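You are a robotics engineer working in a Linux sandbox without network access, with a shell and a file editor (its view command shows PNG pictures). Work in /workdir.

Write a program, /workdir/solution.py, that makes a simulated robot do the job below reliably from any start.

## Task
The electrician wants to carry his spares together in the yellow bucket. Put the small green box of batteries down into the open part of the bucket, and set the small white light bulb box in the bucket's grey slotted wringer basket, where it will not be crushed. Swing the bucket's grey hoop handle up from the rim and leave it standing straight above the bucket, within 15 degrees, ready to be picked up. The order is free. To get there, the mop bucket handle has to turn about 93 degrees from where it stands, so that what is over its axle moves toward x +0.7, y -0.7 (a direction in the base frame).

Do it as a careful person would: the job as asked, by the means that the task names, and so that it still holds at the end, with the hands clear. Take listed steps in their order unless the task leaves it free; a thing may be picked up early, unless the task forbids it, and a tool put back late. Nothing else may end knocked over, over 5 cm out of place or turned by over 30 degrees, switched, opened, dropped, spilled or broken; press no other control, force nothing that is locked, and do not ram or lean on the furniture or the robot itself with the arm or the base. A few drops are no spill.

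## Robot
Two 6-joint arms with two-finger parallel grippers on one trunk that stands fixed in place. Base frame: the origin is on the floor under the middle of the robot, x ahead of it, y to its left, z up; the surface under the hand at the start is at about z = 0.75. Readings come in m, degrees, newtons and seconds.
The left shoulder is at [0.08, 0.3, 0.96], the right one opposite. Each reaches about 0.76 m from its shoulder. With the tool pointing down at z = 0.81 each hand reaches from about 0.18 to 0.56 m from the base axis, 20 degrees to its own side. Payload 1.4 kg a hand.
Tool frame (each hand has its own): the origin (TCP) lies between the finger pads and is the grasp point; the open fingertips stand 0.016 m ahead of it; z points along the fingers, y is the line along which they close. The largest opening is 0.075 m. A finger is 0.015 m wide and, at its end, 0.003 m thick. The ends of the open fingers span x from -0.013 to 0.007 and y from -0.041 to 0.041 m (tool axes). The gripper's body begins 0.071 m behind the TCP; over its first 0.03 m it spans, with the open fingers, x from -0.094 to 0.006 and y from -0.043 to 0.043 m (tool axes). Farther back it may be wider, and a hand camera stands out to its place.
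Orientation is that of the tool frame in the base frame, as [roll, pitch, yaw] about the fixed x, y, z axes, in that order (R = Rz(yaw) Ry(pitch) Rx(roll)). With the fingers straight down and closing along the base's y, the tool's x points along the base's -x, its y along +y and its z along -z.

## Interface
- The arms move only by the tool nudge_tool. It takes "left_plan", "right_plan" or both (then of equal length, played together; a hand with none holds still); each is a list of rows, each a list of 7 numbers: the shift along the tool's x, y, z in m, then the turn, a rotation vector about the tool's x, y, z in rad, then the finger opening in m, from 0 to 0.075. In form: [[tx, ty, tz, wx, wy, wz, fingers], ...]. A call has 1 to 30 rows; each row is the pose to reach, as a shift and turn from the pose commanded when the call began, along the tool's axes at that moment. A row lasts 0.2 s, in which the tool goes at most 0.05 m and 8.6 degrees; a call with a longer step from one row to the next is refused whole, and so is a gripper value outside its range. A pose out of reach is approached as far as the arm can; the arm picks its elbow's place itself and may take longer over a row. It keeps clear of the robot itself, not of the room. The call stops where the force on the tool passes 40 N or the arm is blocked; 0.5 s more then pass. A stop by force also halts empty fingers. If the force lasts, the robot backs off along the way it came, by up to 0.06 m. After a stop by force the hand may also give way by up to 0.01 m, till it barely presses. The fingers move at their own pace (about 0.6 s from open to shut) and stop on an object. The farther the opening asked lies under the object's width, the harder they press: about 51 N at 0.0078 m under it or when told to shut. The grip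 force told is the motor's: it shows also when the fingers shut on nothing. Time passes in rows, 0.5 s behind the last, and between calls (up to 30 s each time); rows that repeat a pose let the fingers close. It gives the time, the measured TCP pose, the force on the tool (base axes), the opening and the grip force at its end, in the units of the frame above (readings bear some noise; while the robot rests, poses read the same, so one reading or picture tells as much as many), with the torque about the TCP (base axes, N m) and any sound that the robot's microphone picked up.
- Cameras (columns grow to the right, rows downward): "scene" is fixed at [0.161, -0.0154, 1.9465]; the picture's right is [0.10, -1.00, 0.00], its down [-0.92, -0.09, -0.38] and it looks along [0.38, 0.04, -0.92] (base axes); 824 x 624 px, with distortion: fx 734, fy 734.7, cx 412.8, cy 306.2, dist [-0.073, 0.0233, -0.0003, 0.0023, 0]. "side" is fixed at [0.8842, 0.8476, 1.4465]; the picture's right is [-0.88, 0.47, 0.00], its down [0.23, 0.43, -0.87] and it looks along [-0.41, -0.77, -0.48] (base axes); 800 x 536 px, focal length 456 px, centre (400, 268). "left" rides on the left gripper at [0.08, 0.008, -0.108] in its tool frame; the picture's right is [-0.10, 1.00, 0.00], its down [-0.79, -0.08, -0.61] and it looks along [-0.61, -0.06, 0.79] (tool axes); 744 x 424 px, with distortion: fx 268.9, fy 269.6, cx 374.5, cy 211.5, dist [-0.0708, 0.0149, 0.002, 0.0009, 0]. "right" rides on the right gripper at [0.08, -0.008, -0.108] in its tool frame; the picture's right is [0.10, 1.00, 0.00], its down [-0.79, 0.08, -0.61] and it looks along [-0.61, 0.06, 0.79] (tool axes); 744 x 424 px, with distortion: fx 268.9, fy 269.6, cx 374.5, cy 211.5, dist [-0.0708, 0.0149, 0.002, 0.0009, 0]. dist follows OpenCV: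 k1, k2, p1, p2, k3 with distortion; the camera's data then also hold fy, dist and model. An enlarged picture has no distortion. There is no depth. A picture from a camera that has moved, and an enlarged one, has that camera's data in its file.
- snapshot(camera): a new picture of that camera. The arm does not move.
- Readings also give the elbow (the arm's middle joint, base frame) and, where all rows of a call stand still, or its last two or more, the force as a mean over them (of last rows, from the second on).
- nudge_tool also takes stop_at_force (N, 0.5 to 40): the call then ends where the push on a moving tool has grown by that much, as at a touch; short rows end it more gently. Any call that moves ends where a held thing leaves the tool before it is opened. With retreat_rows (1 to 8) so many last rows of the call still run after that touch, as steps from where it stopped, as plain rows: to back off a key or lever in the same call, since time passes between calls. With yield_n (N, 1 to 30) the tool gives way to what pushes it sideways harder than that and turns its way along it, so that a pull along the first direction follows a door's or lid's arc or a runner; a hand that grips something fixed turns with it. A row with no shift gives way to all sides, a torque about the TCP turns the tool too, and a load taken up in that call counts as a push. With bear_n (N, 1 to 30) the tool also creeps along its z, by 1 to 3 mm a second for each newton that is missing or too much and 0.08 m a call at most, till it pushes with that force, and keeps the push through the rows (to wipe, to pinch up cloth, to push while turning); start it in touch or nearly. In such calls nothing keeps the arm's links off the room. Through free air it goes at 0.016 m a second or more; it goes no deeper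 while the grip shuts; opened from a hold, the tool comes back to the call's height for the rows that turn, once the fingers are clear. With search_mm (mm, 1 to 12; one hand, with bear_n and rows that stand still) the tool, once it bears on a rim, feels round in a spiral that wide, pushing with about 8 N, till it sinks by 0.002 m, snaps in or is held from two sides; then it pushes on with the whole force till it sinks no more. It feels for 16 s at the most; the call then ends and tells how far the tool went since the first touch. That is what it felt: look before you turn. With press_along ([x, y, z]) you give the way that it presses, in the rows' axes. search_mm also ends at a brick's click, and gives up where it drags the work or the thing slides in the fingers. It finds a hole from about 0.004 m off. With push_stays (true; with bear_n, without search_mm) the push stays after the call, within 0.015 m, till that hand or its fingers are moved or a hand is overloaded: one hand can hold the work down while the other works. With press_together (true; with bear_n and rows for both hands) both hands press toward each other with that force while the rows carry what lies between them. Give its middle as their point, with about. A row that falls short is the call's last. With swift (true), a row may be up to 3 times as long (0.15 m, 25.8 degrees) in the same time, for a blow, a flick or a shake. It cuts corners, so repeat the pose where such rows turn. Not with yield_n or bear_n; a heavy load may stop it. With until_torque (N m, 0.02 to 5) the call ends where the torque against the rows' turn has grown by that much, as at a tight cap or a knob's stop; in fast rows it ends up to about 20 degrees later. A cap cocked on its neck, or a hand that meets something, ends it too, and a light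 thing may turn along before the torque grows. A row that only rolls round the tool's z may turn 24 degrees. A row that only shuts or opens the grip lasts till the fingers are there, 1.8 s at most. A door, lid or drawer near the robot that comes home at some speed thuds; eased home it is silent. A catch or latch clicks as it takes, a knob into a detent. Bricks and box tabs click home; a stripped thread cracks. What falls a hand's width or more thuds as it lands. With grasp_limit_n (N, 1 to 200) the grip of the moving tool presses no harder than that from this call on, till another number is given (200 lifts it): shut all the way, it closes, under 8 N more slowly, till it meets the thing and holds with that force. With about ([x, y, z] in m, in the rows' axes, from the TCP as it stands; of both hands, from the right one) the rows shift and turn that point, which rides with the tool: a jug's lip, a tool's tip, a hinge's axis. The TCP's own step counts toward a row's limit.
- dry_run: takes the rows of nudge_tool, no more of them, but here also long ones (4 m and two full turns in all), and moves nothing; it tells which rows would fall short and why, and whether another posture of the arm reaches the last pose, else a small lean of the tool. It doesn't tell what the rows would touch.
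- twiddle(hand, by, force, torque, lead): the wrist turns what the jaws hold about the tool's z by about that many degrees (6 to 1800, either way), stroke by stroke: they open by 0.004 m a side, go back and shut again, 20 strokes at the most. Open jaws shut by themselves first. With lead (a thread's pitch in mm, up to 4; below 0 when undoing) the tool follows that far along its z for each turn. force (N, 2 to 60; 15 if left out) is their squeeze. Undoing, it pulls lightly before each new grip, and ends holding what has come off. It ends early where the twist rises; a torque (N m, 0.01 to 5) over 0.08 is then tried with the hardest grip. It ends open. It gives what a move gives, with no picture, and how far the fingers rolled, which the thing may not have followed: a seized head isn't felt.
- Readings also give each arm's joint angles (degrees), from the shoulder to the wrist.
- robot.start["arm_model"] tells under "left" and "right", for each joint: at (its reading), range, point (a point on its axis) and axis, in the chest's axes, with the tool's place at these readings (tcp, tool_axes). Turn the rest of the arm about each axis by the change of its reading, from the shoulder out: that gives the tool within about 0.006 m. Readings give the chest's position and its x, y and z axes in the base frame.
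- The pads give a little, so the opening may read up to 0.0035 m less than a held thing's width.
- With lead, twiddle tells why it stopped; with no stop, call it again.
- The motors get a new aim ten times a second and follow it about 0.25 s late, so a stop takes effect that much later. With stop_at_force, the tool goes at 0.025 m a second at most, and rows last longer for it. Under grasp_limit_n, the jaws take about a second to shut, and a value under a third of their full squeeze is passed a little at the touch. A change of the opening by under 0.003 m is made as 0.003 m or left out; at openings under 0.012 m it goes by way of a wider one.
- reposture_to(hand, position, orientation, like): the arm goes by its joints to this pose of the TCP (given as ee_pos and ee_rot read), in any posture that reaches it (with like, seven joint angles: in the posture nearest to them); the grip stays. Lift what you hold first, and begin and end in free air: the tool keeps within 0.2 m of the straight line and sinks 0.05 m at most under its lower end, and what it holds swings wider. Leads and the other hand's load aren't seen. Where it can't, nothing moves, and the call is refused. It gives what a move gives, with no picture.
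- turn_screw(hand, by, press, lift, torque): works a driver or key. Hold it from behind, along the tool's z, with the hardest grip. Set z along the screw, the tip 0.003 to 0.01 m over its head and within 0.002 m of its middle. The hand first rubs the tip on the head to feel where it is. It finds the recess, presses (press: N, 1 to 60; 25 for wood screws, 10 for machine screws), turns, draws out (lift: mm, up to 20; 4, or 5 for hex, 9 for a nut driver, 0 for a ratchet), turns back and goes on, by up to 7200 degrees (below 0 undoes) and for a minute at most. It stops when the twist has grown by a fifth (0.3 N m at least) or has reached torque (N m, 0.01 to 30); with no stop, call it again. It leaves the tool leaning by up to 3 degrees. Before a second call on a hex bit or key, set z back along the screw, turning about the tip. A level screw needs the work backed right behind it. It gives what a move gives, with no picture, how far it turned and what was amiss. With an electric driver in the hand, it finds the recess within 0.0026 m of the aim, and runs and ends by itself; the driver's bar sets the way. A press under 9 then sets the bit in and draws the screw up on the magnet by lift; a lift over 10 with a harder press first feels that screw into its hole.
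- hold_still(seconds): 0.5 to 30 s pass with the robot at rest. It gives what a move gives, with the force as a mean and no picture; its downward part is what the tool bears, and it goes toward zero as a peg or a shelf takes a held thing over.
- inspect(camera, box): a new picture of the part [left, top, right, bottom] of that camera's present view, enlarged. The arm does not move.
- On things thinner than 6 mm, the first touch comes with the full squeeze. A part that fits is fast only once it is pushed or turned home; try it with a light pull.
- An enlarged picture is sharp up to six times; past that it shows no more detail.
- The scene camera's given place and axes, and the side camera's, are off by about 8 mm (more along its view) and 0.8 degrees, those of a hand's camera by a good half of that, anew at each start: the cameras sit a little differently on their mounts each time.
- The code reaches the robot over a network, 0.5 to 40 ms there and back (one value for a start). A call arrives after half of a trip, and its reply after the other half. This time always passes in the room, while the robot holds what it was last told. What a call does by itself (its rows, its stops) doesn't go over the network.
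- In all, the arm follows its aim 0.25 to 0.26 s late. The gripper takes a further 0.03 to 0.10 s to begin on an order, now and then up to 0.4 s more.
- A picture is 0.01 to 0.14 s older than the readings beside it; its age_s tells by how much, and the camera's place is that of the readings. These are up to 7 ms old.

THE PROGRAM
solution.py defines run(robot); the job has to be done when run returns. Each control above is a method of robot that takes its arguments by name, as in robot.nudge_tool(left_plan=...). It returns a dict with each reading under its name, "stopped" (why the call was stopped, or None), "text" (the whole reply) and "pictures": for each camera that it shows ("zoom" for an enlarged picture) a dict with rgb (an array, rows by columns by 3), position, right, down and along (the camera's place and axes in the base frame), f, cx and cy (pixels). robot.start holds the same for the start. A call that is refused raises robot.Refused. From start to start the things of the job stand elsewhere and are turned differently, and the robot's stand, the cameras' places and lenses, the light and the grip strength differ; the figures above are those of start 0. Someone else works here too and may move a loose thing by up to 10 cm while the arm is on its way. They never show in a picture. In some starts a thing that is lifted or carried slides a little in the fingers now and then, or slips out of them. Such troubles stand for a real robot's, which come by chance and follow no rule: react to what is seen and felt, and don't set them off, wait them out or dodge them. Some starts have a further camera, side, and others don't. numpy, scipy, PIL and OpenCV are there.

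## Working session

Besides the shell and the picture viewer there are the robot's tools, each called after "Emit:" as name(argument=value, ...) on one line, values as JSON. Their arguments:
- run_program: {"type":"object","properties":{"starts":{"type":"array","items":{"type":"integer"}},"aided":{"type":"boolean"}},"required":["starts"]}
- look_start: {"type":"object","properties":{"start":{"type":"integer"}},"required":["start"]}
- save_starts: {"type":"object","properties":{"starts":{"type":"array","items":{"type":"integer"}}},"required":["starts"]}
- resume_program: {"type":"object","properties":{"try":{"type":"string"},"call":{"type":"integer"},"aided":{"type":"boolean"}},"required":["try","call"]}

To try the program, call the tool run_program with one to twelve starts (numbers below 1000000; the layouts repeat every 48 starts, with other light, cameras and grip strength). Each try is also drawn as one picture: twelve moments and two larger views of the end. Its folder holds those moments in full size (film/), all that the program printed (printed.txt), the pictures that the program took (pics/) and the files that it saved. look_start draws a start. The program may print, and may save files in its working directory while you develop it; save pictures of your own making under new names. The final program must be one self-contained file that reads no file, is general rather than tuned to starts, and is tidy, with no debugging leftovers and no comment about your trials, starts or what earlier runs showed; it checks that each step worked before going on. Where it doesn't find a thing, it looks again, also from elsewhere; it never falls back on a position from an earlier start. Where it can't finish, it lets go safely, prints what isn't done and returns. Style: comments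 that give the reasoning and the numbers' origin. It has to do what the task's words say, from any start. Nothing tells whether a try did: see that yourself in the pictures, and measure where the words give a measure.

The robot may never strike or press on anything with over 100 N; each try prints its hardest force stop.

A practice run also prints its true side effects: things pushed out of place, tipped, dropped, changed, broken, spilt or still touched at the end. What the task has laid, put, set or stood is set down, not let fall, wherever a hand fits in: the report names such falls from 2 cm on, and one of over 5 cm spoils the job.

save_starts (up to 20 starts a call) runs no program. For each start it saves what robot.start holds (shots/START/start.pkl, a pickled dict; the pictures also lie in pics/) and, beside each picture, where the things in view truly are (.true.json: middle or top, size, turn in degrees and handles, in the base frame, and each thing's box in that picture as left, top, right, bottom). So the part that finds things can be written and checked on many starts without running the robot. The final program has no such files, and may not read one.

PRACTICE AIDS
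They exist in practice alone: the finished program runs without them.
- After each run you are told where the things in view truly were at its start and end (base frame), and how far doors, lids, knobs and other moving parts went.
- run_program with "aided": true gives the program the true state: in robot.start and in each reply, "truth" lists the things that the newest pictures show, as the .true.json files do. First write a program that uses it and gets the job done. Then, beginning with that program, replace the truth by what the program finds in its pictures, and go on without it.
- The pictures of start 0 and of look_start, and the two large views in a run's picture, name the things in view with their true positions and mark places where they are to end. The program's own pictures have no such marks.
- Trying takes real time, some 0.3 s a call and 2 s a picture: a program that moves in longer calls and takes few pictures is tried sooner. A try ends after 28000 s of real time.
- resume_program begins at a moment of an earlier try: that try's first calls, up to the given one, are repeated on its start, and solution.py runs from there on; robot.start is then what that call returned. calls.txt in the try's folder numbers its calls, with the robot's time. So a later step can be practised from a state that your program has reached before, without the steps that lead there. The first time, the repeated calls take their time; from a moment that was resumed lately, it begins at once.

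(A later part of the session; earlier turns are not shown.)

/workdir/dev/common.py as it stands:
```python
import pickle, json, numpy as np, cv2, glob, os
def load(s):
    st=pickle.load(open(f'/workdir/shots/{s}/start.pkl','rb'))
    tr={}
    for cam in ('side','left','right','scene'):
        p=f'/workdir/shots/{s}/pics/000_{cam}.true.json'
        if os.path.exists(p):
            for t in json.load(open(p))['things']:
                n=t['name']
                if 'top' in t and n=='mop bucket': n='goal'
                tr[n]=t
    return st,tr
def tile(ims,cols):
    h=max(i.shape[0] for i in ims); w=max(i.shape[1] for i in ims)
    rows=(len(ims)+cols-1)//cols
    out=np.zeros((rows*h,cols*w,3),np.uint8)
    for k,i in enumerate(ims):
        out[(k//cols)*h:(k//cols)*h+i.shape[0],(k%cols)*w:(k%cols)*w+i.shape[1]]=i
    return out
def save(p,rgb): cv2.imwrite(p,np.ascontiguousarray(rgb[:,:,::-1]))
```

```bash
cd /workdir; ls runs/004_start0 runs/004_start0/*/ ; cut -c1-900 runs/004_start0/printed.txt | head -9; cat runs/004_start0/calls.txt; cd dev; python3 -c "
from common import *
z=pickle.load(open(glob.glob('../runs/004_start0/**/z.pkl',recursive=True)[0],'rb'))
for k,v in z.items(): print(k,v['rgb'].shape)
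save('a.png',tile([z['b_scene']['rgb'],z['b_side']['rgb']],2))
save('b.png',tile([z[k]['rgb'] for k in ('h_side','hr_side','h_scene','hr_scene')],2))
"
```

```text
runs/004_start0:
calls.txt
film
film.png
pics
printed.txt
solution.py
z.pkl

runs/004_start0/film/:
00_0s.png
01_0s.png
02_0s.png
03_0s.png
04_0s.png
05_0s.png
06_3s.png
07_3s.png
08_3s.png
09_3s.png
10_3s.png
11_3s.png

runs/004_start0/pics/:
000_left.json
000_left.png
000_right.json
000_right.png
000_scene.json
000_scene.png
000_side.json
000_side.png
001_zoom.json
001_zoom.png
002_zoom.json
002_zoom.png
003_zoom.json
003_zoom.png
004_zoom.json
004_zoom.png
005_zoom.json
005_zoom.png
006_zoom.json
006_zoom.png
010_left.json
010_left.png
b_scene 2.23 times; it has an f, cx and cy of its own {'position': array([ 0.161 , -0.0154,  1.9465]), 'right': array([ 0.0965, -0.9953,  0.    ]), 'down': array([-0.9202, -0.0892, -0.3812]), 'along': array([ 0.3794,  0.0368, -0.9245]), 'f': 1633.8, 'cx': 351.2, 'cy': 304.3, 'age_s': 0.085} (626, 824, 3)
b_side 2.55 times; it has an f, cx and cy of its own {'position': array([0.8842, 0.8476, 1.4465]), 'right': array([-0.8836,  0.4682,  0.    ]), 'down': array([ 0.2269,  0.4284, -0.8746]), 'along': array([-0.4095, -0.7729, -0.4848]), 'f': 1164.0, 'cx': 553.1, 'cy': 224.6, 'age_s': 0.081} (536, 800, 3)
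h_side 2.68 times; it has an f, cx and cy of its own {'position': array([0.8842, 0.8476, 1.4465]), 'right': array([-0.8836,  0.4682,  0.    ]), 'down': array([ 0.2269,  0.4284, -0.8746]), 'along': array([-0.4095, -0.7729, -0.4848]), 'f': 1222.2, 'cx': 172.2, 'cy': 235.8, 'age_s': 0.101} (536, 800, 3)
hr_side 5.36 times; it has an f, cx and cy of its own {'position': array([0.8842, 0.8476, 1.4465]), 'right': array([-0.8836,  0.4682,  0.    ]), 'down': array([ 0.2269,  0.4284, -0.8746]), 'along': array([-0.4095, -0.7729, -0.4848]), 'f': 2444.3, 'cx': 614.4, 'cy': 846.9, 'age_s': 0.111} (536, 800, 3)
h_scene 2.79 times; it has an f, cx and cy of its own {'position': array([ 0.161 , -0.0154,  1.9465]), 'right': array([ 0.0965, -0.9953,  0.    ]), 'down': array([-0.9202, -0.0892, -0.3812]), 'along': array([ 0.3794,  0.0368, -0.9245]), 'f': 2050.3, 'cx': 1087.1, 'cy': 102.3, 'age_s': 0.079} (626, 824, 3)
hr_scene 2.65 times; it has an f, cx and cy of its own {'position': array([ 0.161 , -0.0154,  1.9465]), 'right': array([ 0.0965, -0.9953,  0.    ]), 'down': array([-0.9202, -0.0892, -0.3812]), 'along': array([ 0.3794,  0.0368, -0.9245]), 'f': 1944.2, 'cx': -239.2, 'cy': -169.5, 'age_s': 0.099} (626, 824, 3)
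{'stopped': None, 'text': 'left hand would fall short: row 1 (row 1: joint 4 at its end (1 is at the shoulder); short by 0.176 m and 0.0 degrees; no clear posture reaches the last pose from here)', 'left hand would fall short': 'row 1 (row 1: joint 4 at its end (1 is at the shoulder); short by 0.176 m and 0.0 degrees; no clear posture reaches the last pose from here)', 'pictures': {}}
{'stopped': None, 'text': "t: 1.7\nleft_ee_pos: [0.3953, 0.3019, 0.9794]\nleft_ee_rot: [179.6, -0.7, -180.0]\nleft_wrist_force: [-2.7, 1.5, -2.6]\nleft_moment: [-0.02, -0.04, -0.1]\nleft_grip_width: 0.0751\nleft_grasp_force: 0.1\nleft_joint angles: [-0.1, 24.8, 0.0, 74.6, 81.3, 90.4, -0.1]\nleft_elbow: [0.1908, 0.3002, 1.2]\nright_ee_pos: [0.309, -0.3022, 0.8847]\nright_ee_rot: [-179.7, 0.8, -180.0]\nright_wrist_force: [-0.4, 0.4, -1.0]\nright_moment: [0.04, 0.01, 0.04]\nright_grip_width: 0.0751\nright_grasp_force: 0.1\nright_joint angles: [-0.3, 7.8, 0.0, 118.2, 53.1, 90.3, -0.3]\nright_elbow: [0.1161, -0.3, 1.222]\nleft joints allow a turn about the tool's z of: [120.0, -120.0]\nchest position: [-0.0001, 0.0001, 0.9599]\nchest axes: [[1.0, 0.0, 0.0], [0.0, 1.0, 0.0], [0.0, 0.0, 1.0]]", 't': 1.7, 'left_ee_pos': [0.3953, 0.3019, 0.9794], 'left_ee_rot': [179.6, -0.7, -180.0], 'left_wrist_
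{'stopped': None, 'text': 't: 2.7\nleft_ee_pos: [0.3954, 0.3019, 0.9796]\nleft_ee_rot: [179.6, -0.6, 179.9]\nleft_wrist_force: [-0.9, 0.2, -2.4]\nleft_mean force: [-0.66, 0.68, -2.0]\nleft_moment: [-0.02, -0.01, -0.02]\nleft_grip_width: 0.0751\nleft_grasp_force: 0.0\nleft_joint angles: [-0.1, 24.7, 0.0, 74.6, 81.3, 90.4, -0.2]\nleft_elbow: [0.1898, 0.2999, 1.1999]\nright_ee_pos: [0.309, -0.3022, 0.8847]\nright_ee_rot: [-179.7, 0.8, -180.0]\nright_wrist_force: [-0.5, -0.9, 0.3]\nright_mean force: [0.23, -0.34, 0.15]\nright_moment: [-0.02, 0.01, 0.0]\nright_grip_width: 0.0751\nright_grasp_force: 0.1\nright_joint angles: [-0.3, 7.8, 0.0, 118.2, 53.1, 90.3, -0.3]\nright_elbow: [0.1161, -0.3, 1.222]\nchest position: [-0.0001, 0.0001, 0.9599]\nchest axes: [[1.0, 0.0, 0.0], [0.0, 1.0, 0.0], [0.0, 0.0, 1.0]]', 't': 2.7, 'left_ee_pos': [0.3954, 0.3019, 0.9796], 'left_ee_rot': [179.6, -0.6, 179.9]
1 0.1 s inspect
2 0.1 s inspect
3 0.1 s inspect
4 0.1 s inspect
5 0.1 s inspect
6 0.1 s inspect
7 0.2 s dry_run
8 1.7 s nudge_tool
9 2.7 s hold_still
10 2.7 s snapshot
b_scene (626, 824, 3)
b_side (536, 800, 3)
h_side (536, 800, 3)
hr_side (536, 800, 3)
h_scene (626, 824, 3)
hr_scene (626, 824, 3)
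```

View /workdir/dev/a.png

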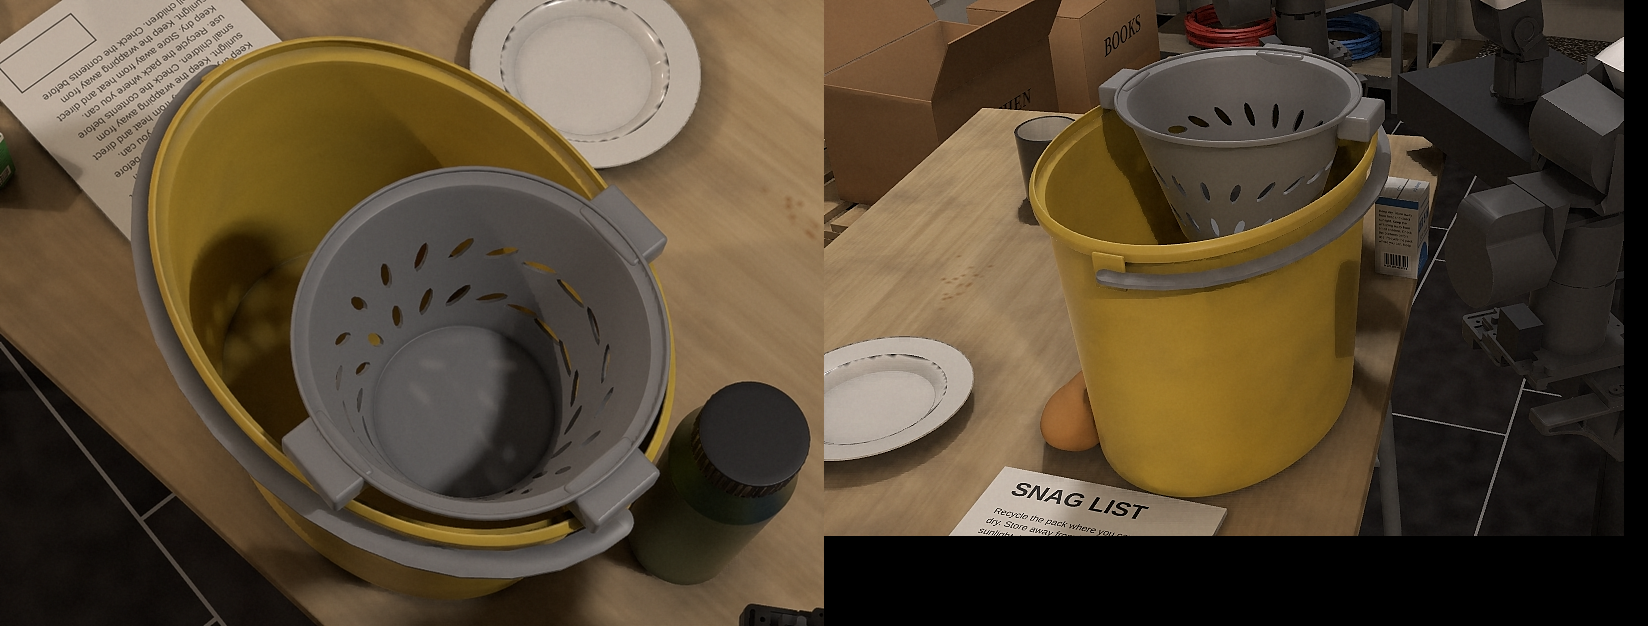

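View /workdir/dev/b.png

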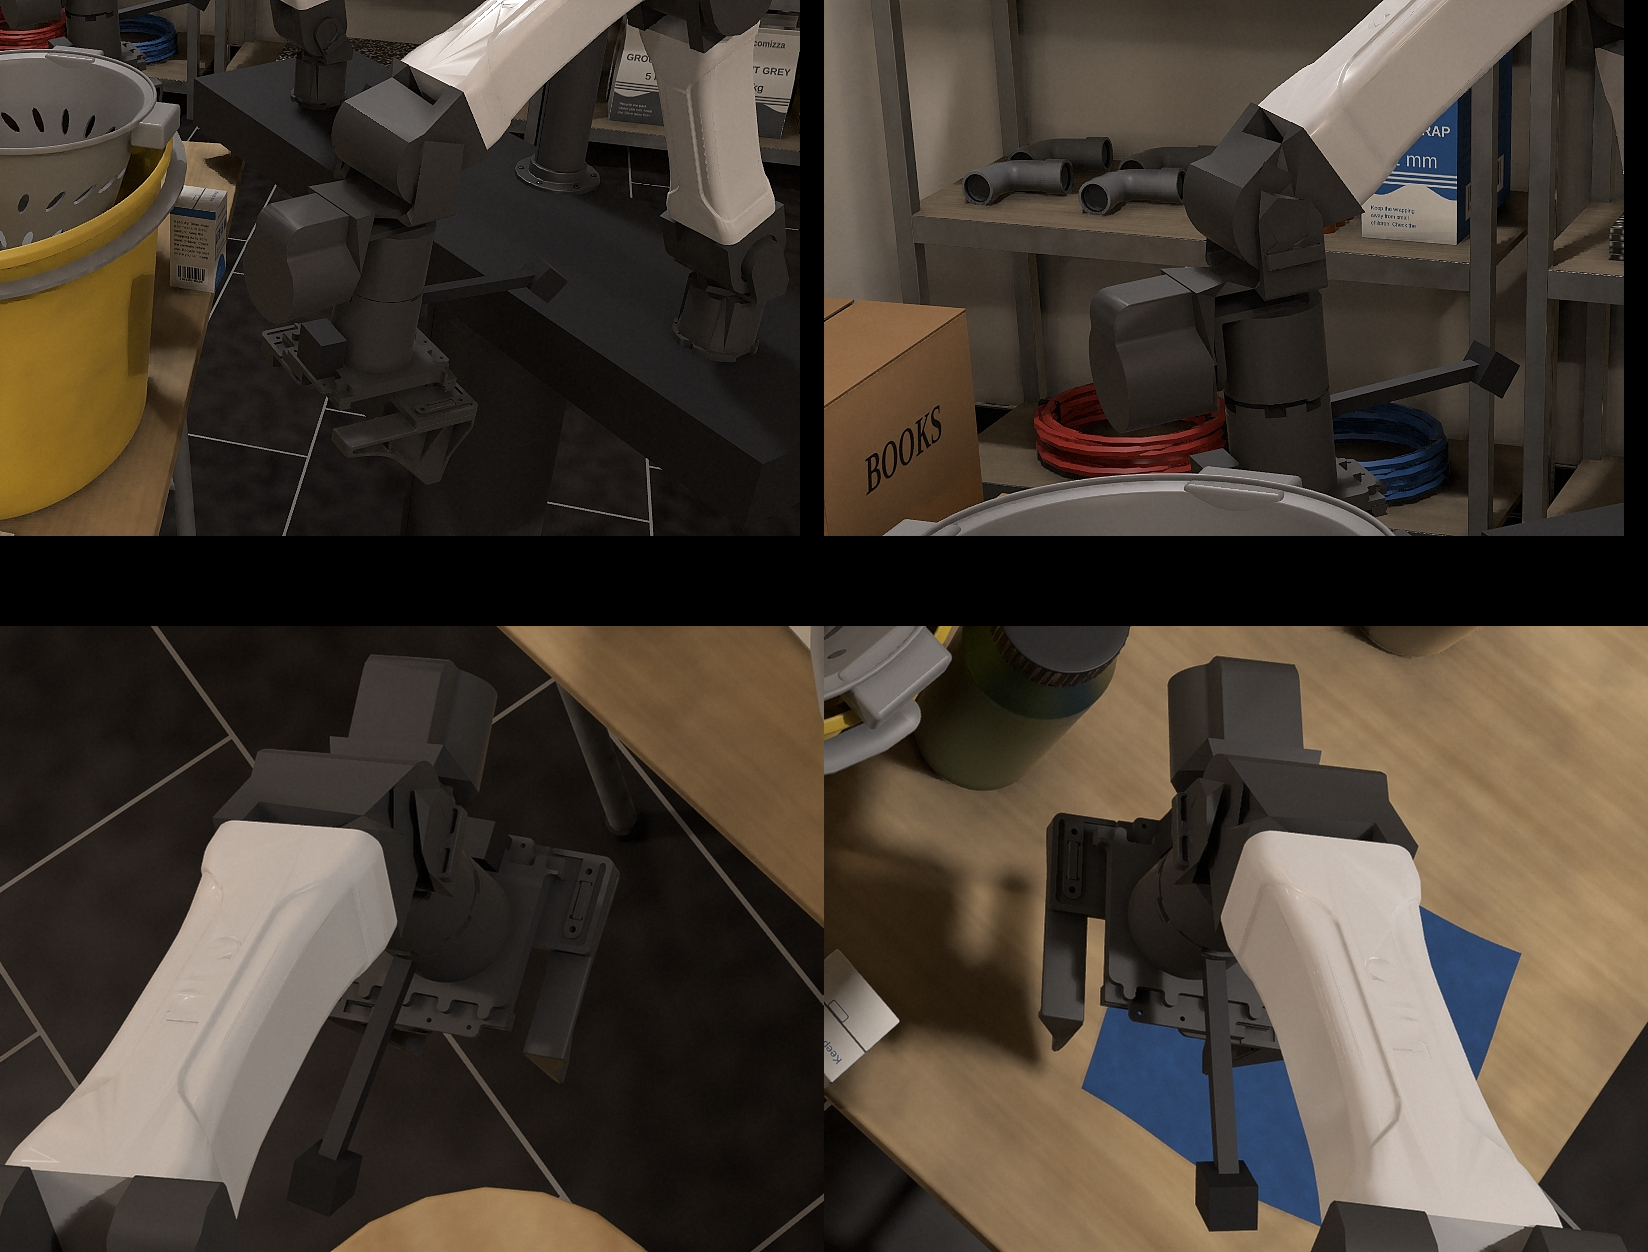

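```bash
cd /workdir/dev; cat >> common.py <<'E'
def proj(c,P):
    P=np.asarray(P,float)-np.asarray(c['position'])
    z=P@np.asarray(c['along']); x=P@np.asarray(c['right'])/z; y=P@np.asarray(c['down'])/z
    if c.get('dist') is not None:
        k1,k2,p1,p2,k3=c['dist']; r=x*x+y*y; g=1+k1*r+k2*r*r+k3*r**3
        x,y=x*g+2*p1*x*y+p2*(r+2*x*x), y*g+p1*(r+2*y*y)+2*p2*x*y
    return np.stack([c['f']*x+c['cx'],c.get('fy',c['f'])*y+c['cy']],-1)
def ray(c,uv):
    uv=np.asarray(uv,float)
    xd=(uv[...,0]-c['cx'])/c['f']; yd=(uv[...,1]-c['cy'])/c.get('fy',c['f']); x,y=xd,yd
    if c.get('dist') is not None:
        k1,k2,p1,p2,k3=c['dist']
        for _ in range(12):
            r=x*x+y*y; g=1+k1*r+k2*r*r+k3*r**3
            x,y=(xd-2*p1*x*y-p2*(r+2*x*x))/g,(yd-p1*(r+2*y*y)-2*p2*x*y)/g
    return x[...,None]*np.asarray(c['right'])+y[...,None]*np.asarray(c['down'])+np.asarray(c['along'])
def onz(c,uv,z):
    d=ray(c,uv); p=np.asarray(c['position']); return p+d*((z-p[2])/d[...,2])[...,None]
def ortho(c,o,ex,ey,hx,hy,res=0.001,grid=0.05):
    a=np.arange(-hx,hx,res); b=np.arange(hy,-hy,-res)
    A,B=np.meshgrid(a,b)
    uv=proj(c,np.asarray(o)+A[...,None]*np.asarray(ex)+B[...,None]*np.asarray(ey)).astype(np.float32)
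    im=cv2.remap(c['rgb'],uv[...,0],uv[...,1],cv2.INTER_CUBIC)
    if grid:
        for x in np.arange(-10,11)*grid:
            for y in np.arange(-10,11)*grid:
                cv2.drawMarker(im,(int(round((x+hx)/res)),int(round((hy-y)/res))),(255,0,0) if x==0 or y==0 else (0,255,255),cv2.MARKER_CROSS,5)
    return im
def gam(im,g=0.6): return (255*(im/255.)**g).astype(np.uint8)
U=np.array([.7071,.7071,0]); V=np.array([-.7071,.7071,0])
E
python3 -c "
from common import *
ims=[]
for s,z in [(15,1.0),(13,1.0),(12,1.04),(15,0.755),(13,0.755),(12,0.907)]:
    st,tr=load(s); o=np.array(tr['mop bucket']['centre']); o[2]=z
    im=gam(ortho(st['pictures']['scene'],o,U,V,0.22,0.17,0.0007)); cv2.putText(im,f'{s} z={z}',(5,20),0,0.7,(0,255,0),2); ims.append(im)
save('a.png',tile(ims,3))
"
```

```text
(no output)
```

View /workdir/dev/a.png

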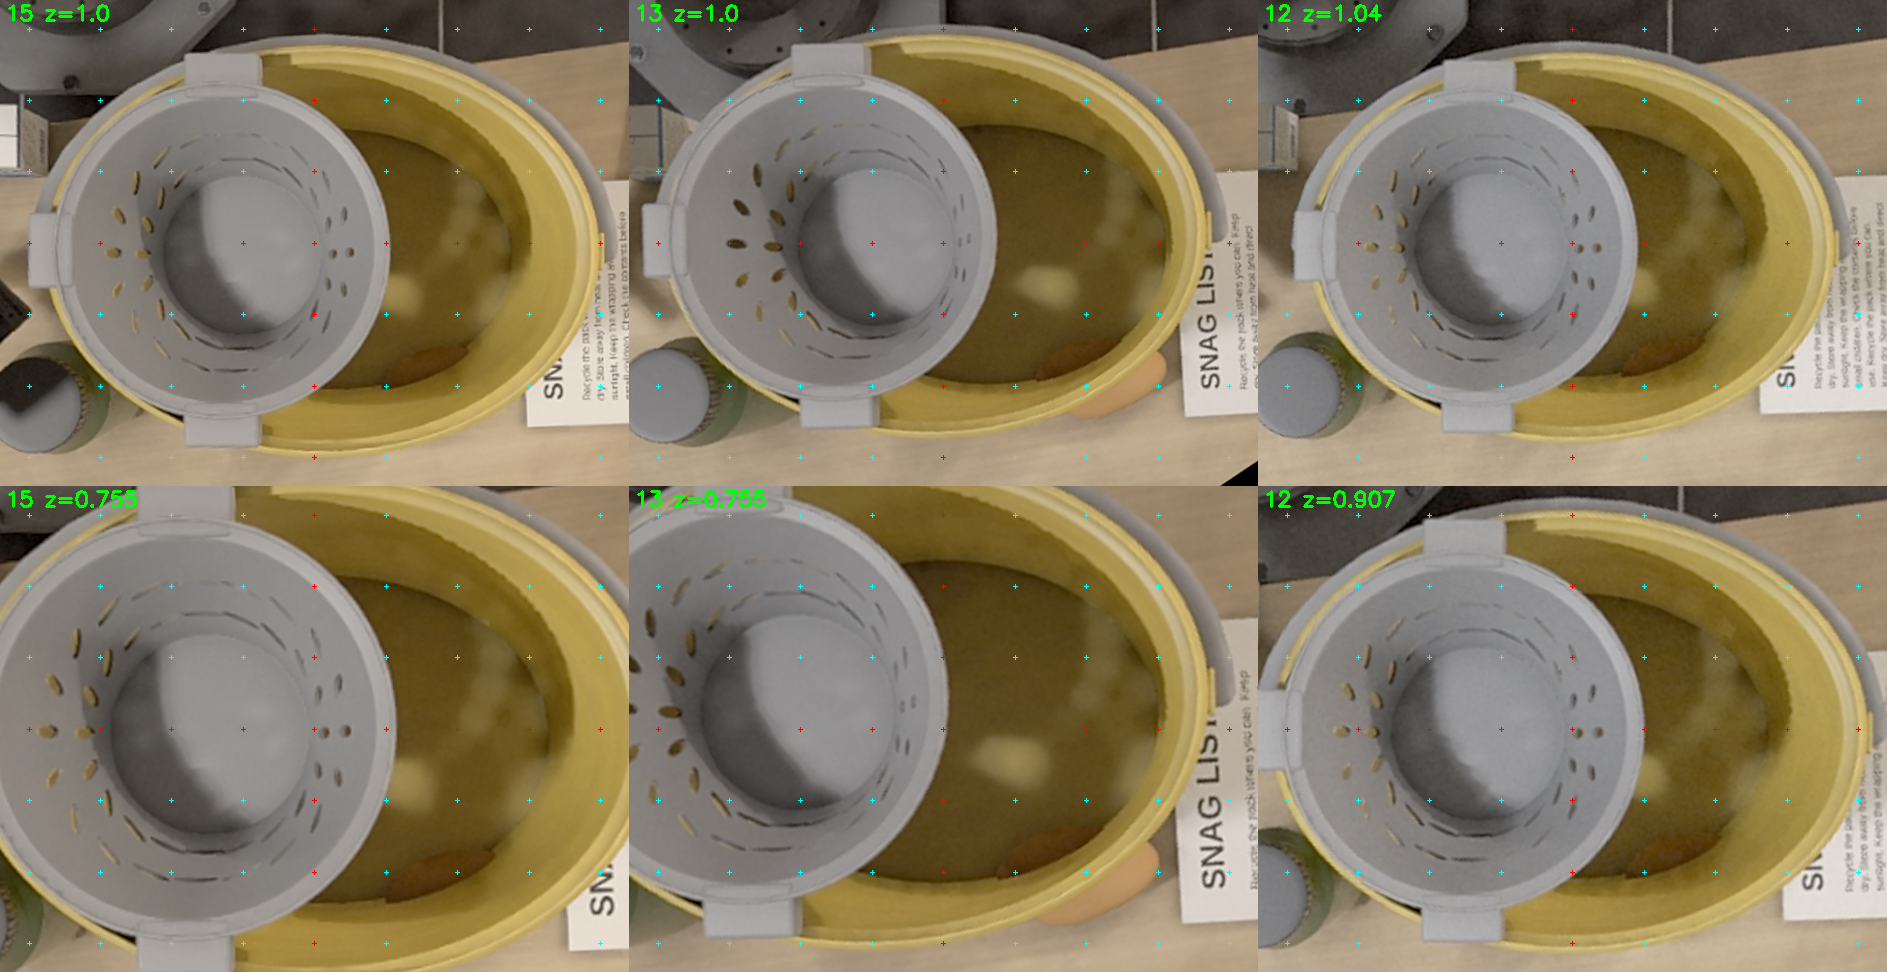

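```bash
cd /workdir; cat > solution.py <<'E'
import numpy as np, pickle
from scipy.spatial.transform import Rotation as Rot
def proj(c,P):
    P=np.asarray(P,float)-np.asarray(c['position'])
    z=P@np.asarray(c['along']); x=P@np.asarray(c['right'])/z; y=P@np.asarray(c['down'])/z
    return np.stack([c['f']*x+c['cx'],c.get('fy',c['f'])*y+c['cy']],-1)
def run(robot):
    out=[]
    side=robot.start['pictures']['side']
    a=side['along']; 
    p=np.array([0.50,0.45,1.0])
    v=p+[0,0,.08]-side['position']; v/=np.linalg.norm(v)
    rgt=np.cross(v,[0,0,1]); rgt/=np.linalg.norm(rgt); dn=np.cross(v,rgt)
    for x,w in [(rgt,0.04),(np.cross(dn,rgt)*1,0.04),(np.cross(dn,rgt)*1,0.075),(np.cross(dn,rgt)*1,0.0)]:
        if x@v<-0.5: x=-x
        R=np.stack([x,np.cross(dn,x),dn],1)
        try:
            r=robot.reposture_to(hand='left',position=list(p),orientation=list(Rot.from_matrix(R).as_euler('xyz',degrees=True)))
        except robot.Refused as e:
            print('refused',e); continue
        print(r['t'],r['left_ee_pos'],r['left_ee_rot'],Rot.from_matrix(R).as_euler('xyz',degrees=True),r['left_joint angles'])
        r=robot.nudge_tool(left_plan=[[0,0,0,0,0,0,w]]*3)
        uv=proj(side,p-dn*0.11)
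        z=robot.inspect(camera='side',box=[int(uv[0]-120),int(uv[1]-110),int(uv[0]+120),int(uv[1]+110)])
        out.append((r,z['pictures']['zoom'],robot.snapshot(camera='left')['pictures']['left']))
    pickle.dump(out,open('z.pkl','wb'))
E
```

```text
(no output)
```

Emit:
run_program(starts=[0])

```text
start 0: the program ran to its end; ended at 9 s after 16 calls; force stops 0; side effects: none; picture: runs/005_start0/film.png
truly, at the start (base frame, m): battery box middle [0.756, 0.342, 0.78], turned 65.0 degrees; mop bucket middle [0.577, -0.024, 0.895], turned -135.0 degrees; bulb box middle [0.314, -0.151, 0.8], turned 45.0 degrees; mop bucket top [0.531, -0.07, 0.907], turned -135.0 degrees; mop bucket handle middle [0.512, 0.042, 0.991], turned to 93.0 degrees (shut 93.0, open -93.0); checked napkin middle [0.349, -0.435, 0.75], its own corners [[0.402, -0.568, 0.751], [0.481, -0.388, 0.751], [0.3, -0.307, 0.751], [0.221, -0.488, 0.751]], 100% lying open; tea flask middle [0.509, -0.244, 0.862], turned 53.0 degrees; flask cap middle [0.509, -0.244, 0.966], turned 53.0 degrees; mug middle [0.62, -0.496, 0.796], turned 83.0 degrees
truly, at the end (base frame, m): battery box middle [0.756, 0.342, 0.78], turned 65.0 degrees; mop bucket middle [0.577, -0.024, 0.895], turned -135.0 degrees; bulb box middle [0.314, -0.151, 0.8], turned 45.0 degrees; mop bucket top [0.531, -0.07, 0.907], turned -135.0 degrees; mop bucket handle middle [0.512, 0.042, 0.991], turned to 93.0 degrees (shut 93.0, open -93.0); checked napkin middle [0.349, -0.435, 0.75], its own corners [[0.402, -0.568, 0.751], [0.481, -0.388, 0.751], [0.3, -0.307, 0.751], [0.221, -0.488, 0.751]], 100% lying open; tea flask middle [0.509, -0.244, 0.862], turned 53.0 degrees; flask cap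 middle [0.509, -0.244, 0.966], turned 53.0 degrees; mug middle [0.62, -0.496, 0.796], turned 83.0 degrees; plastic cup middle [0.874, 0.457, 0.798], turned 53.0 degrees
truly, parts that move: mop bucket handle turns from 93 (shut) to -93 (open) degrees: 93 at the start, 93 to 93 on the way, 93 at the end
1.1 [0.4995, 0.447, 0.9917] [147.6, -0.3, 135.9] [146.46072559   0.         135.9819497 ] [-7.2, 24.1, 0.0, 80.2, 49.4, 109.8, -56.1]
3.7 [0.4996, 0.4488, 0.9997] [179.6, 33.6, -134.5] [ 180.           33.53927441 -134.0180503 ] [-15.2, 24.3, 0.0, 73.5, 52.5, 106.6, 26.0]
5.5 [0.4997, 0.4488, 0.9998] [179.7, 33.6, -134.4] [ 180.           33.53927441 -134.0180503 ] [-15.2, 24.3, 0.0, 73.5, 52.5, 106.6, 26.1]
7.8 [0.4997, 0.4489, 0.9998] [179.6, 33.6, -134.5] [ 180.           33.53927441 -134.0180503 ] [-15.2, 24.2, 0.0, 73.6, 52.5, 106.6, 26.1]
```

```bash
cd /workdir/dev; cat >> common.py <<'E'
from scipy.spatial.transform import Rotation as Rot
def pose(r,h): return np.array(r[h+'_ee_pos']),Rot.from_euler('xyz',r[h+'_ee_rot'],degrees=True).as_matrix()
def lastrun(n=1): return sorted(glob.glob('/workdir/runs/*'))[-n]
E
python3 -c "
from common import *
z=pickle.load(open('../runs/005_start0/z.pkl','rb'))
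ims=[]
for k,(r,c,l) in enumerate(z):
    p,R=pose(r,'left')
    if k==0: im=ortho(c,p-R[:,2]*0.1,R[:,0],-R[:,2],0.15,0.15,0.0005)
    else: im=ortho(c,p-R[:,2]*0.1-R[:,0]*0.044,R[:,1],-R[:,2],0.12,0.15,0.0005)
    ims.append(gam(im,0.5))
save('a.png',np.hstack(ims))
save('b.png',np.hstack([gam(z[k][2]['rgb'],0.6) for k in (1,3)]))
"
```

```text
(no output)
```

View /workdir/dev/a.png

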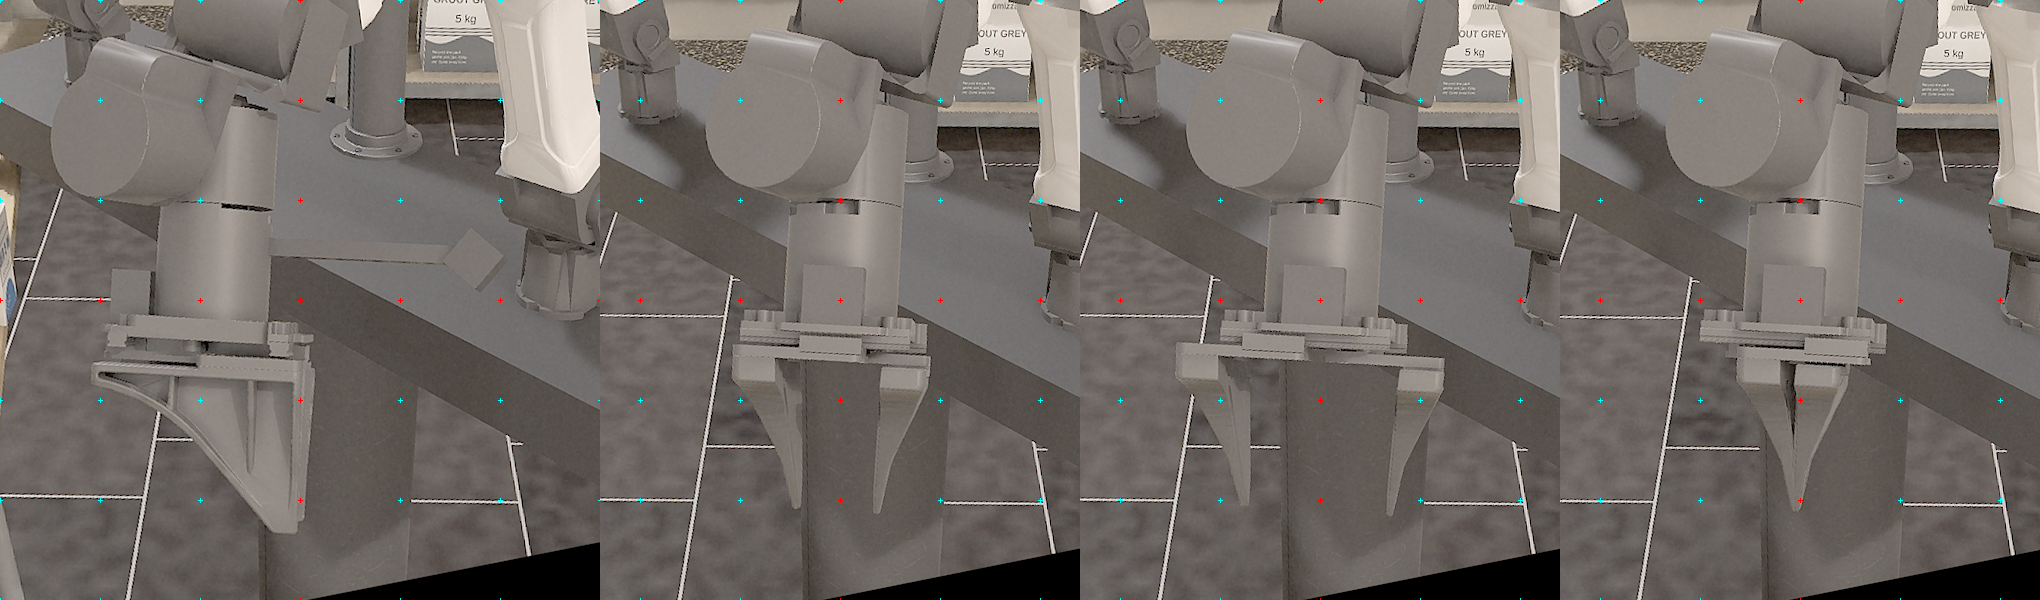

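```bash
cd /workdir/dev; cat > fitb.py <<'E'
from common import *
from scipy.optimize import least_squares
z=pickle.load(open('../runs/004_start0/z.pkl','rb'))
B=np.array([0.577,-0.024,0])
t=np.linspace(0,2*np.pi,720)
def ell(cu,a,b,zz,t=t): return B+np.outer(cu+a*np.cos(t),U)+np.outer(b*np.sin(t),V)+[0,0,zz]
ims=[]
for k in ('b_scene','b_side'):
    c=z[k]; im=gam(c['rgb']).copy()
    for P,col in [(ell(0,.186,.137,1.012),(255,0,0)),(ell(-.065,.109,.109,1.038),(0,255,0)),(ell(-.065,.062,.062,.907),(0,255,255)),(ell(0,.163,.117,.75),(255,0,255)),(ell(0,.195,.146,.992,t[:360]),(0,0,255))]:
        for p in proj(c,P[::6]): cv2.circle(im,(int(p[0]),int(p[1])),1,col,-1)
    ims.append(im)
save('a.png',tile(ims,2))
E
python3 fitb.py
```

```text
(no output)
```

View /workdir/dev/a.png

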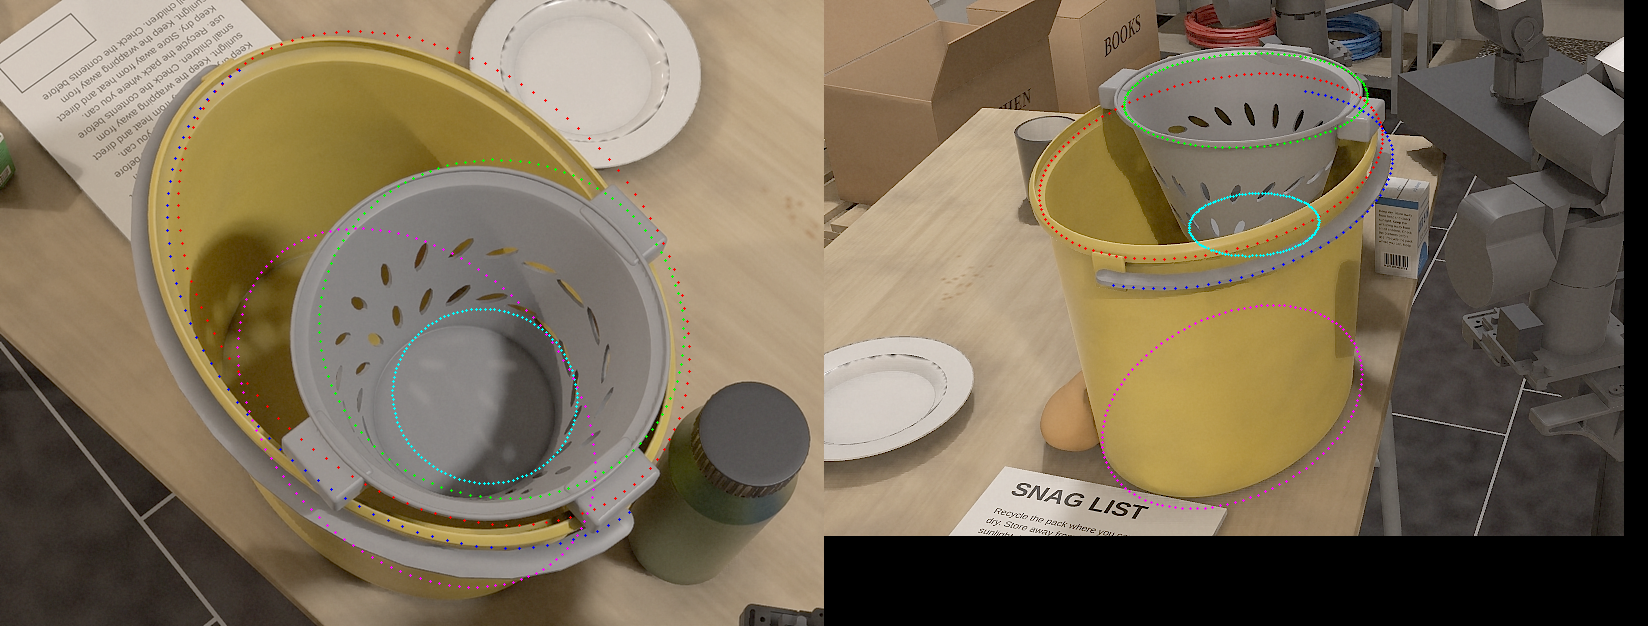

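```bash
cd /workdir/dev; cat > kin.py <<'E'
from common import *
def rx(a):
    c,s=np.cos(a),np.sin(a); o=np.ones_like(a); z=0*o
    return np.stack([np.stack([o,z,z],-1),np.stack([z,c,-s],-1),np.stack([z,s,c],-1)],-2)
def ry(a):
    c,s=np.cos(a),np.sin(a); o=np.ones_like(a); z=0*o
    return np.stack([np.stack([c,z,s],-1),np.stack([z,o,z],-1),np.stack([-s,z,c],-1)],-2)
def rz(a):
    c,s=np.cos(a),np.sin(a); o=np.ones_like(a); z=0*o
    return np.stack([np.stack([c,-s,z],-1),np.stack([s,c,z],-1),np.stack([z,z,o],-1)],-2)
L1,L2,OFF=0.264,0.2522,np.radians(13.76)
def fk(q,sg=1):
    """q in degrees as read (6); sg=+1 left"""
    q=np.radians(np.asarray(q,float))
    R1=rz(-sg*q[...,0]); S=np.array([0.06,0.3*sg,0.96])+R1@np.array([0.02,0,0])
    R2=R1@ry(q[...,1]); E=S+R2@np.array([0,0,L1])
    R3=R1@ry(q[...,1]+q[...,2]); W=E+R3@np.array([-0.06,0,0.245])
    R4=R1@ry(q[...,1]+q[...,2]+q[...,3]); X=W+R4@np.array([0,0,0.0739])
    R5=R4@rx(-sg*(q[...,4]-np.pi/2)); R6=R5@rz(-sg*q[...,5])
    T=X+R6@np.array([0.044,0,0.1665])
    return T,R6,dict(S=S,E=E,W=W,X=X,R3=R3,R4=R4,R5=R5)
def box(x,y,z,d=0.01):
    g=[np.linspace(a,b,max(2,int(np.ceil(abs(b-a)/d))+1)) for a,b in (x,y,z)]
    P=np.stack(np.meshgrid(*g,indexing='ij'),-1).reshape(-1,3)
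    m=np.zeros(len(P),bool)
    for k,gg in enumerate(g): m|=(P[:,k]==gg[0])|(P[:,k]==gg[-1])
    return P[m]
def cyl(ax,c,r,a,b,n=14,d=0.012):
    t=np.linspace(0,2*np.pi,n,endpoint=False); out=[]
    for h in np.linspace(a,b,max(2,int(abs(b-a)/d)+1)):
        P=np.zeros((n,3)); P[:,ax]=h; P[:,(ax+1)%3]=r*np.cos(t); P[:,(ax+2)%3]=r*np.sin(t); out.append(P+c)
    return np.vstack(out)
def handpts(w,sg=1,cam=True):
    P=[box((-.094,.006),(-.044,.044),(-.09,-.071),.015),cyl(2,[-.044,0,0],.029,-.197,-.09),box((-.094,-.07),(-.015,.015),(-.115,-.09),.02)]
    for s in(1,-1):
        for z,x0,th in[(.016,-.013,.003),(0,-.028,.005),(-.018,-.044,.009),(-.035,-.06,.015),(-.055,-.094,.022),(-.07,-.094,.024)]:
            for x in np.linspace(x0,.007,4): P.append([[x,s*(w/2+th),z]])
    if cam:
        P.append(box((.074,.102),(sg*.008-.012,sg*.008+.012),(-.135,-.105),.015)); P.append(box((-.015,.075),(sg*.004-.005,sg*.004+.005),(-.13,-.12),.012))
    return np.vstack(P)
M5=np.vstack([cyl(0,[0,0,0],.03,-.09,-.03),box((-.09,-.03),(-.016,.016),(-.045,-.03),.02)])
M4=cyl(1,[0,0,0],.034,-.045,.045)
FA=np.vstack([box((-.028,.028),(-.03,.03),(-.2,-.03),.015)])
def cloud(q,w=0.045,sg=1,cam=True):
    T,R,k=fk(q,sg)
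    return np.vstack([T+handpts(w,sg,cam)@R.T,k['X']+M5@k['R4'].T,k['W']+M4@k['R4'].T,k['W']+FA@k['R3'].T])
def bucket_dist(P,B):
    d=P-[B[0],B[1],0]; u=d@U; v=d@V; z=P[...,2]
    zz=np.clip(z,.75,1.02); a=.158+(zz-.75)*.08; b=.112+(zz-.75)*.072
    k=np.hypot(u/a,v/b); g=np.hypot(u/a**2,v/b**2)/np.maximum(k,1e-9); e=(k-1)/np.maximum(g,1e-9)
    th=np.where(z>.985,.005,.002)
    wall=np.hypot(np.maximum(np.abs(e-th+.002)-th,-1).clip(0),(z-1.02).clip(0))+np.minimum(np.maximum(np.abs(e-th+.002)-th,z-1.02),0)
    r=np.hypot(u+.065,v); rb=.066+(np.clip(z,.903,1.04)-.903)*(.108-.066)/.137+np.where(z>1.025,.006,0)
    dz=np.maximum(z-1.04,.903-z); dr=r-rb
    bask=np.hypot(dr.clip(0),dz.clip(0))+np.minimum(np.maximum(dr,dz),0)
    return wall,bask,e,u,v
if __name__=='__main__':
    for s in (0,7):
        st,tr=load(s)
        for h,sg in(('left',1),('right',-1)):
            q=np.array(st[h+'_joint angles'])[[0,1,3,4,5,6]]; T,R,k=fk(q,sg); p,Rm=pose(st,h)
            print(T-p,np.degrees(Rot.from_matrix(R@Rm.T).magnitude()),k['E']-st[h+'_elbow'])
    for r,_,_ in pickle.load(open('../runs/005_start0/z.pkl','rb')):
        q=np.array(r['left_joint angles'])[[0,1,3,4,5,6]]; T,R,k=fk(q); p,Rm=pose(r,'left');print(T-p,np.degrees(Rot.from_matrix(R@Rm.T).magnitude()))
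E
python3 kin.py
cat > opt1.py <<'E'
from kin import *
from scipy.optimize import differential_evolution as de
import sys
def clear(q,B,cam,sg=1):
    T,R,k=fk(q,sg); P=cloud(q,0.046,sg,cam); wall,bask,e,u,v=bucket_dist(P,B)
    n=len(handpts(.04,sg,cam))+len(M5)
    # hand parts under the rim must be inside
    ins=np.where(P[:n,2]<1.02,np.minimum(-e[:n],1),1)+np.where(P[:n,2]<1.02,0,0)
    ins=np.maximum(ins,P[:n,2]-1.02)
    return min(wall.min(),bask.min(),ins.min()),T,R
for B in [(0.542,-0.059),(0.577,-0.024),(0.577,-0.095),(0.613,0.012),(0.613,-0.059),(0.648,-0.024)]:
  for cam in (True,False):
    def cost(q):
        c,T,R=clear(q,B,cam)
        tip=T+R[:,2]*0.06
        w,b,e,u,v=bucket_dist(tip[None],B)
        return tip[2]+30*max(0,0.006-c)+30*max(0,e[0]+.022)+30*max(0,.022-b[0])
    r=de(cost,[(10,45),(30,90),(25,80),(-20,88),(40,140),(-118,118)],seed=1,maxiter=120,popsize=12,tol=1e-4,polish=False)
    c,T,R=clear(r.x,B,cam); d=T-[*B,0]
    print(B,'cam',cam,'tip z %.3f'%r.fun,'q',r.x.round(0),'tcp uvz',np.round([d@U,d@V,T[2]],3),'tilt %.0f'%np.degrees(np.arccos(-R[2,2])),'c %.3f'%c,flush=True)
E
time python3 opt1.py
```

```text
[1.57612689e-05 4.80085720e-04 1.69729114e-04] 0.100015534176313 [ 1.06504663e-04 -2.76345821e-04 -4.32814744e-05]
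[ 7.80934383e-05 -3.29570356e-04  3.32688680e-04] 0.1407315304577085 [-0.00027185 -0.00029232 -0.00044257]
[-1.15738427e-04 -1.86340610e-05 -2.74169659e-04] 0.143482000180489 [8.02129239e-05 1.95526361e-04 1.61804173e-05]
[ 4.31981855e-06  1.08794920e-04 -1.91831888e-04] 0.001439230847655379 [ 0.00023167  0.         -0.00055734]
[0.00027985 0.00051508 0.00037116] 0.11648441080701577
[ 7.73160976e-05  7.53305281e-04 -6.71458804e-05] 0.0754899998433947
[-3.28096729e-04  6.43157054e-04  2.20997574e-05] 0.11820778795309662
[ 0.00011464  0.00024638 -0.00018235] 0.08541301927354122
(0.542, -0.059) cam True tip z 0.728 q [ 38.  90.  47.  13. 110.  85.] tcp uvz [ 0.004 -0.013  0.608] tilt 35 c 0.000
(0.542, -0.059) cam False tip z 0.707 q [38. 90. 47. 13. 91.  0.] tcp uvz [-0.014  0.023  0.592] tilt 30 c 0.000
(0.577, -0.024) cam True tip z 0.941 q [23. 55. 30. 59. 94. 81.] tcp uvz [0.067 0.016 0.989] tilt 36 c 0.007
(0.577, -0.024) cam False tip z 0.717 q [ 34.  89.  43.  27.  94. -14.] tcp uvz [-0.008  0.057  0.604] tilt 21 c 0.000
(0.577, -0.095) cam True tip z 0.961 q [28. 55. 28. 57. 94. 71.] tcp uvz [0.068 0.046 1.007] tilt 40 c 0.006
(0.577, -0.095) cam False tip z 0.941 q [ 25.  57.  40.  28.  69. -46.] tcp uvz [0.114 0.002 0.973] tilt 58 c 0.006
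(0.613, 0.012) cam True tip z 0.950 q [ 18.  54.  27.  62.  85. -36.] tcp uvz [0.084 0.077 0.998] tilt 38 c 0.006
(0.613, 0.012) cam False tip z 0.719 q [30. 90. 41. 18. 93. 11.] tcp uvz [-0.033  0.019  0.617] tilt 31 c 0.001
(0.613, -0.059) cam True tip z 0.962 q [ 26.  52.  31.  55.  92. -28.] tcp uvz [0.08  0.09  1.006] tilt 42 c 0.006
(0.613, -0.059) cam False tip z 0.948 q [ 25.  60.  28.  40.  93. -20.] tcp uvz [0.109 0.037 0.984] tilt 53 c 0.006
(0.648, -0.024) cam True tip z 0.972 q [ 20.  55.  27.  51.  81. -44.] tcp uvz [0.083 0.08  1.012] tilt 47 c 0.006
(0.648, -0.024) cam False tip z 0.953 q [ 19.  60.  26.  40.  80. -25.] tcp uvz [0.092 0.047 0.989] tilt 54 c 0.006
real	2m18.943s
user	2m4.804s
sys	0m0.194s
```

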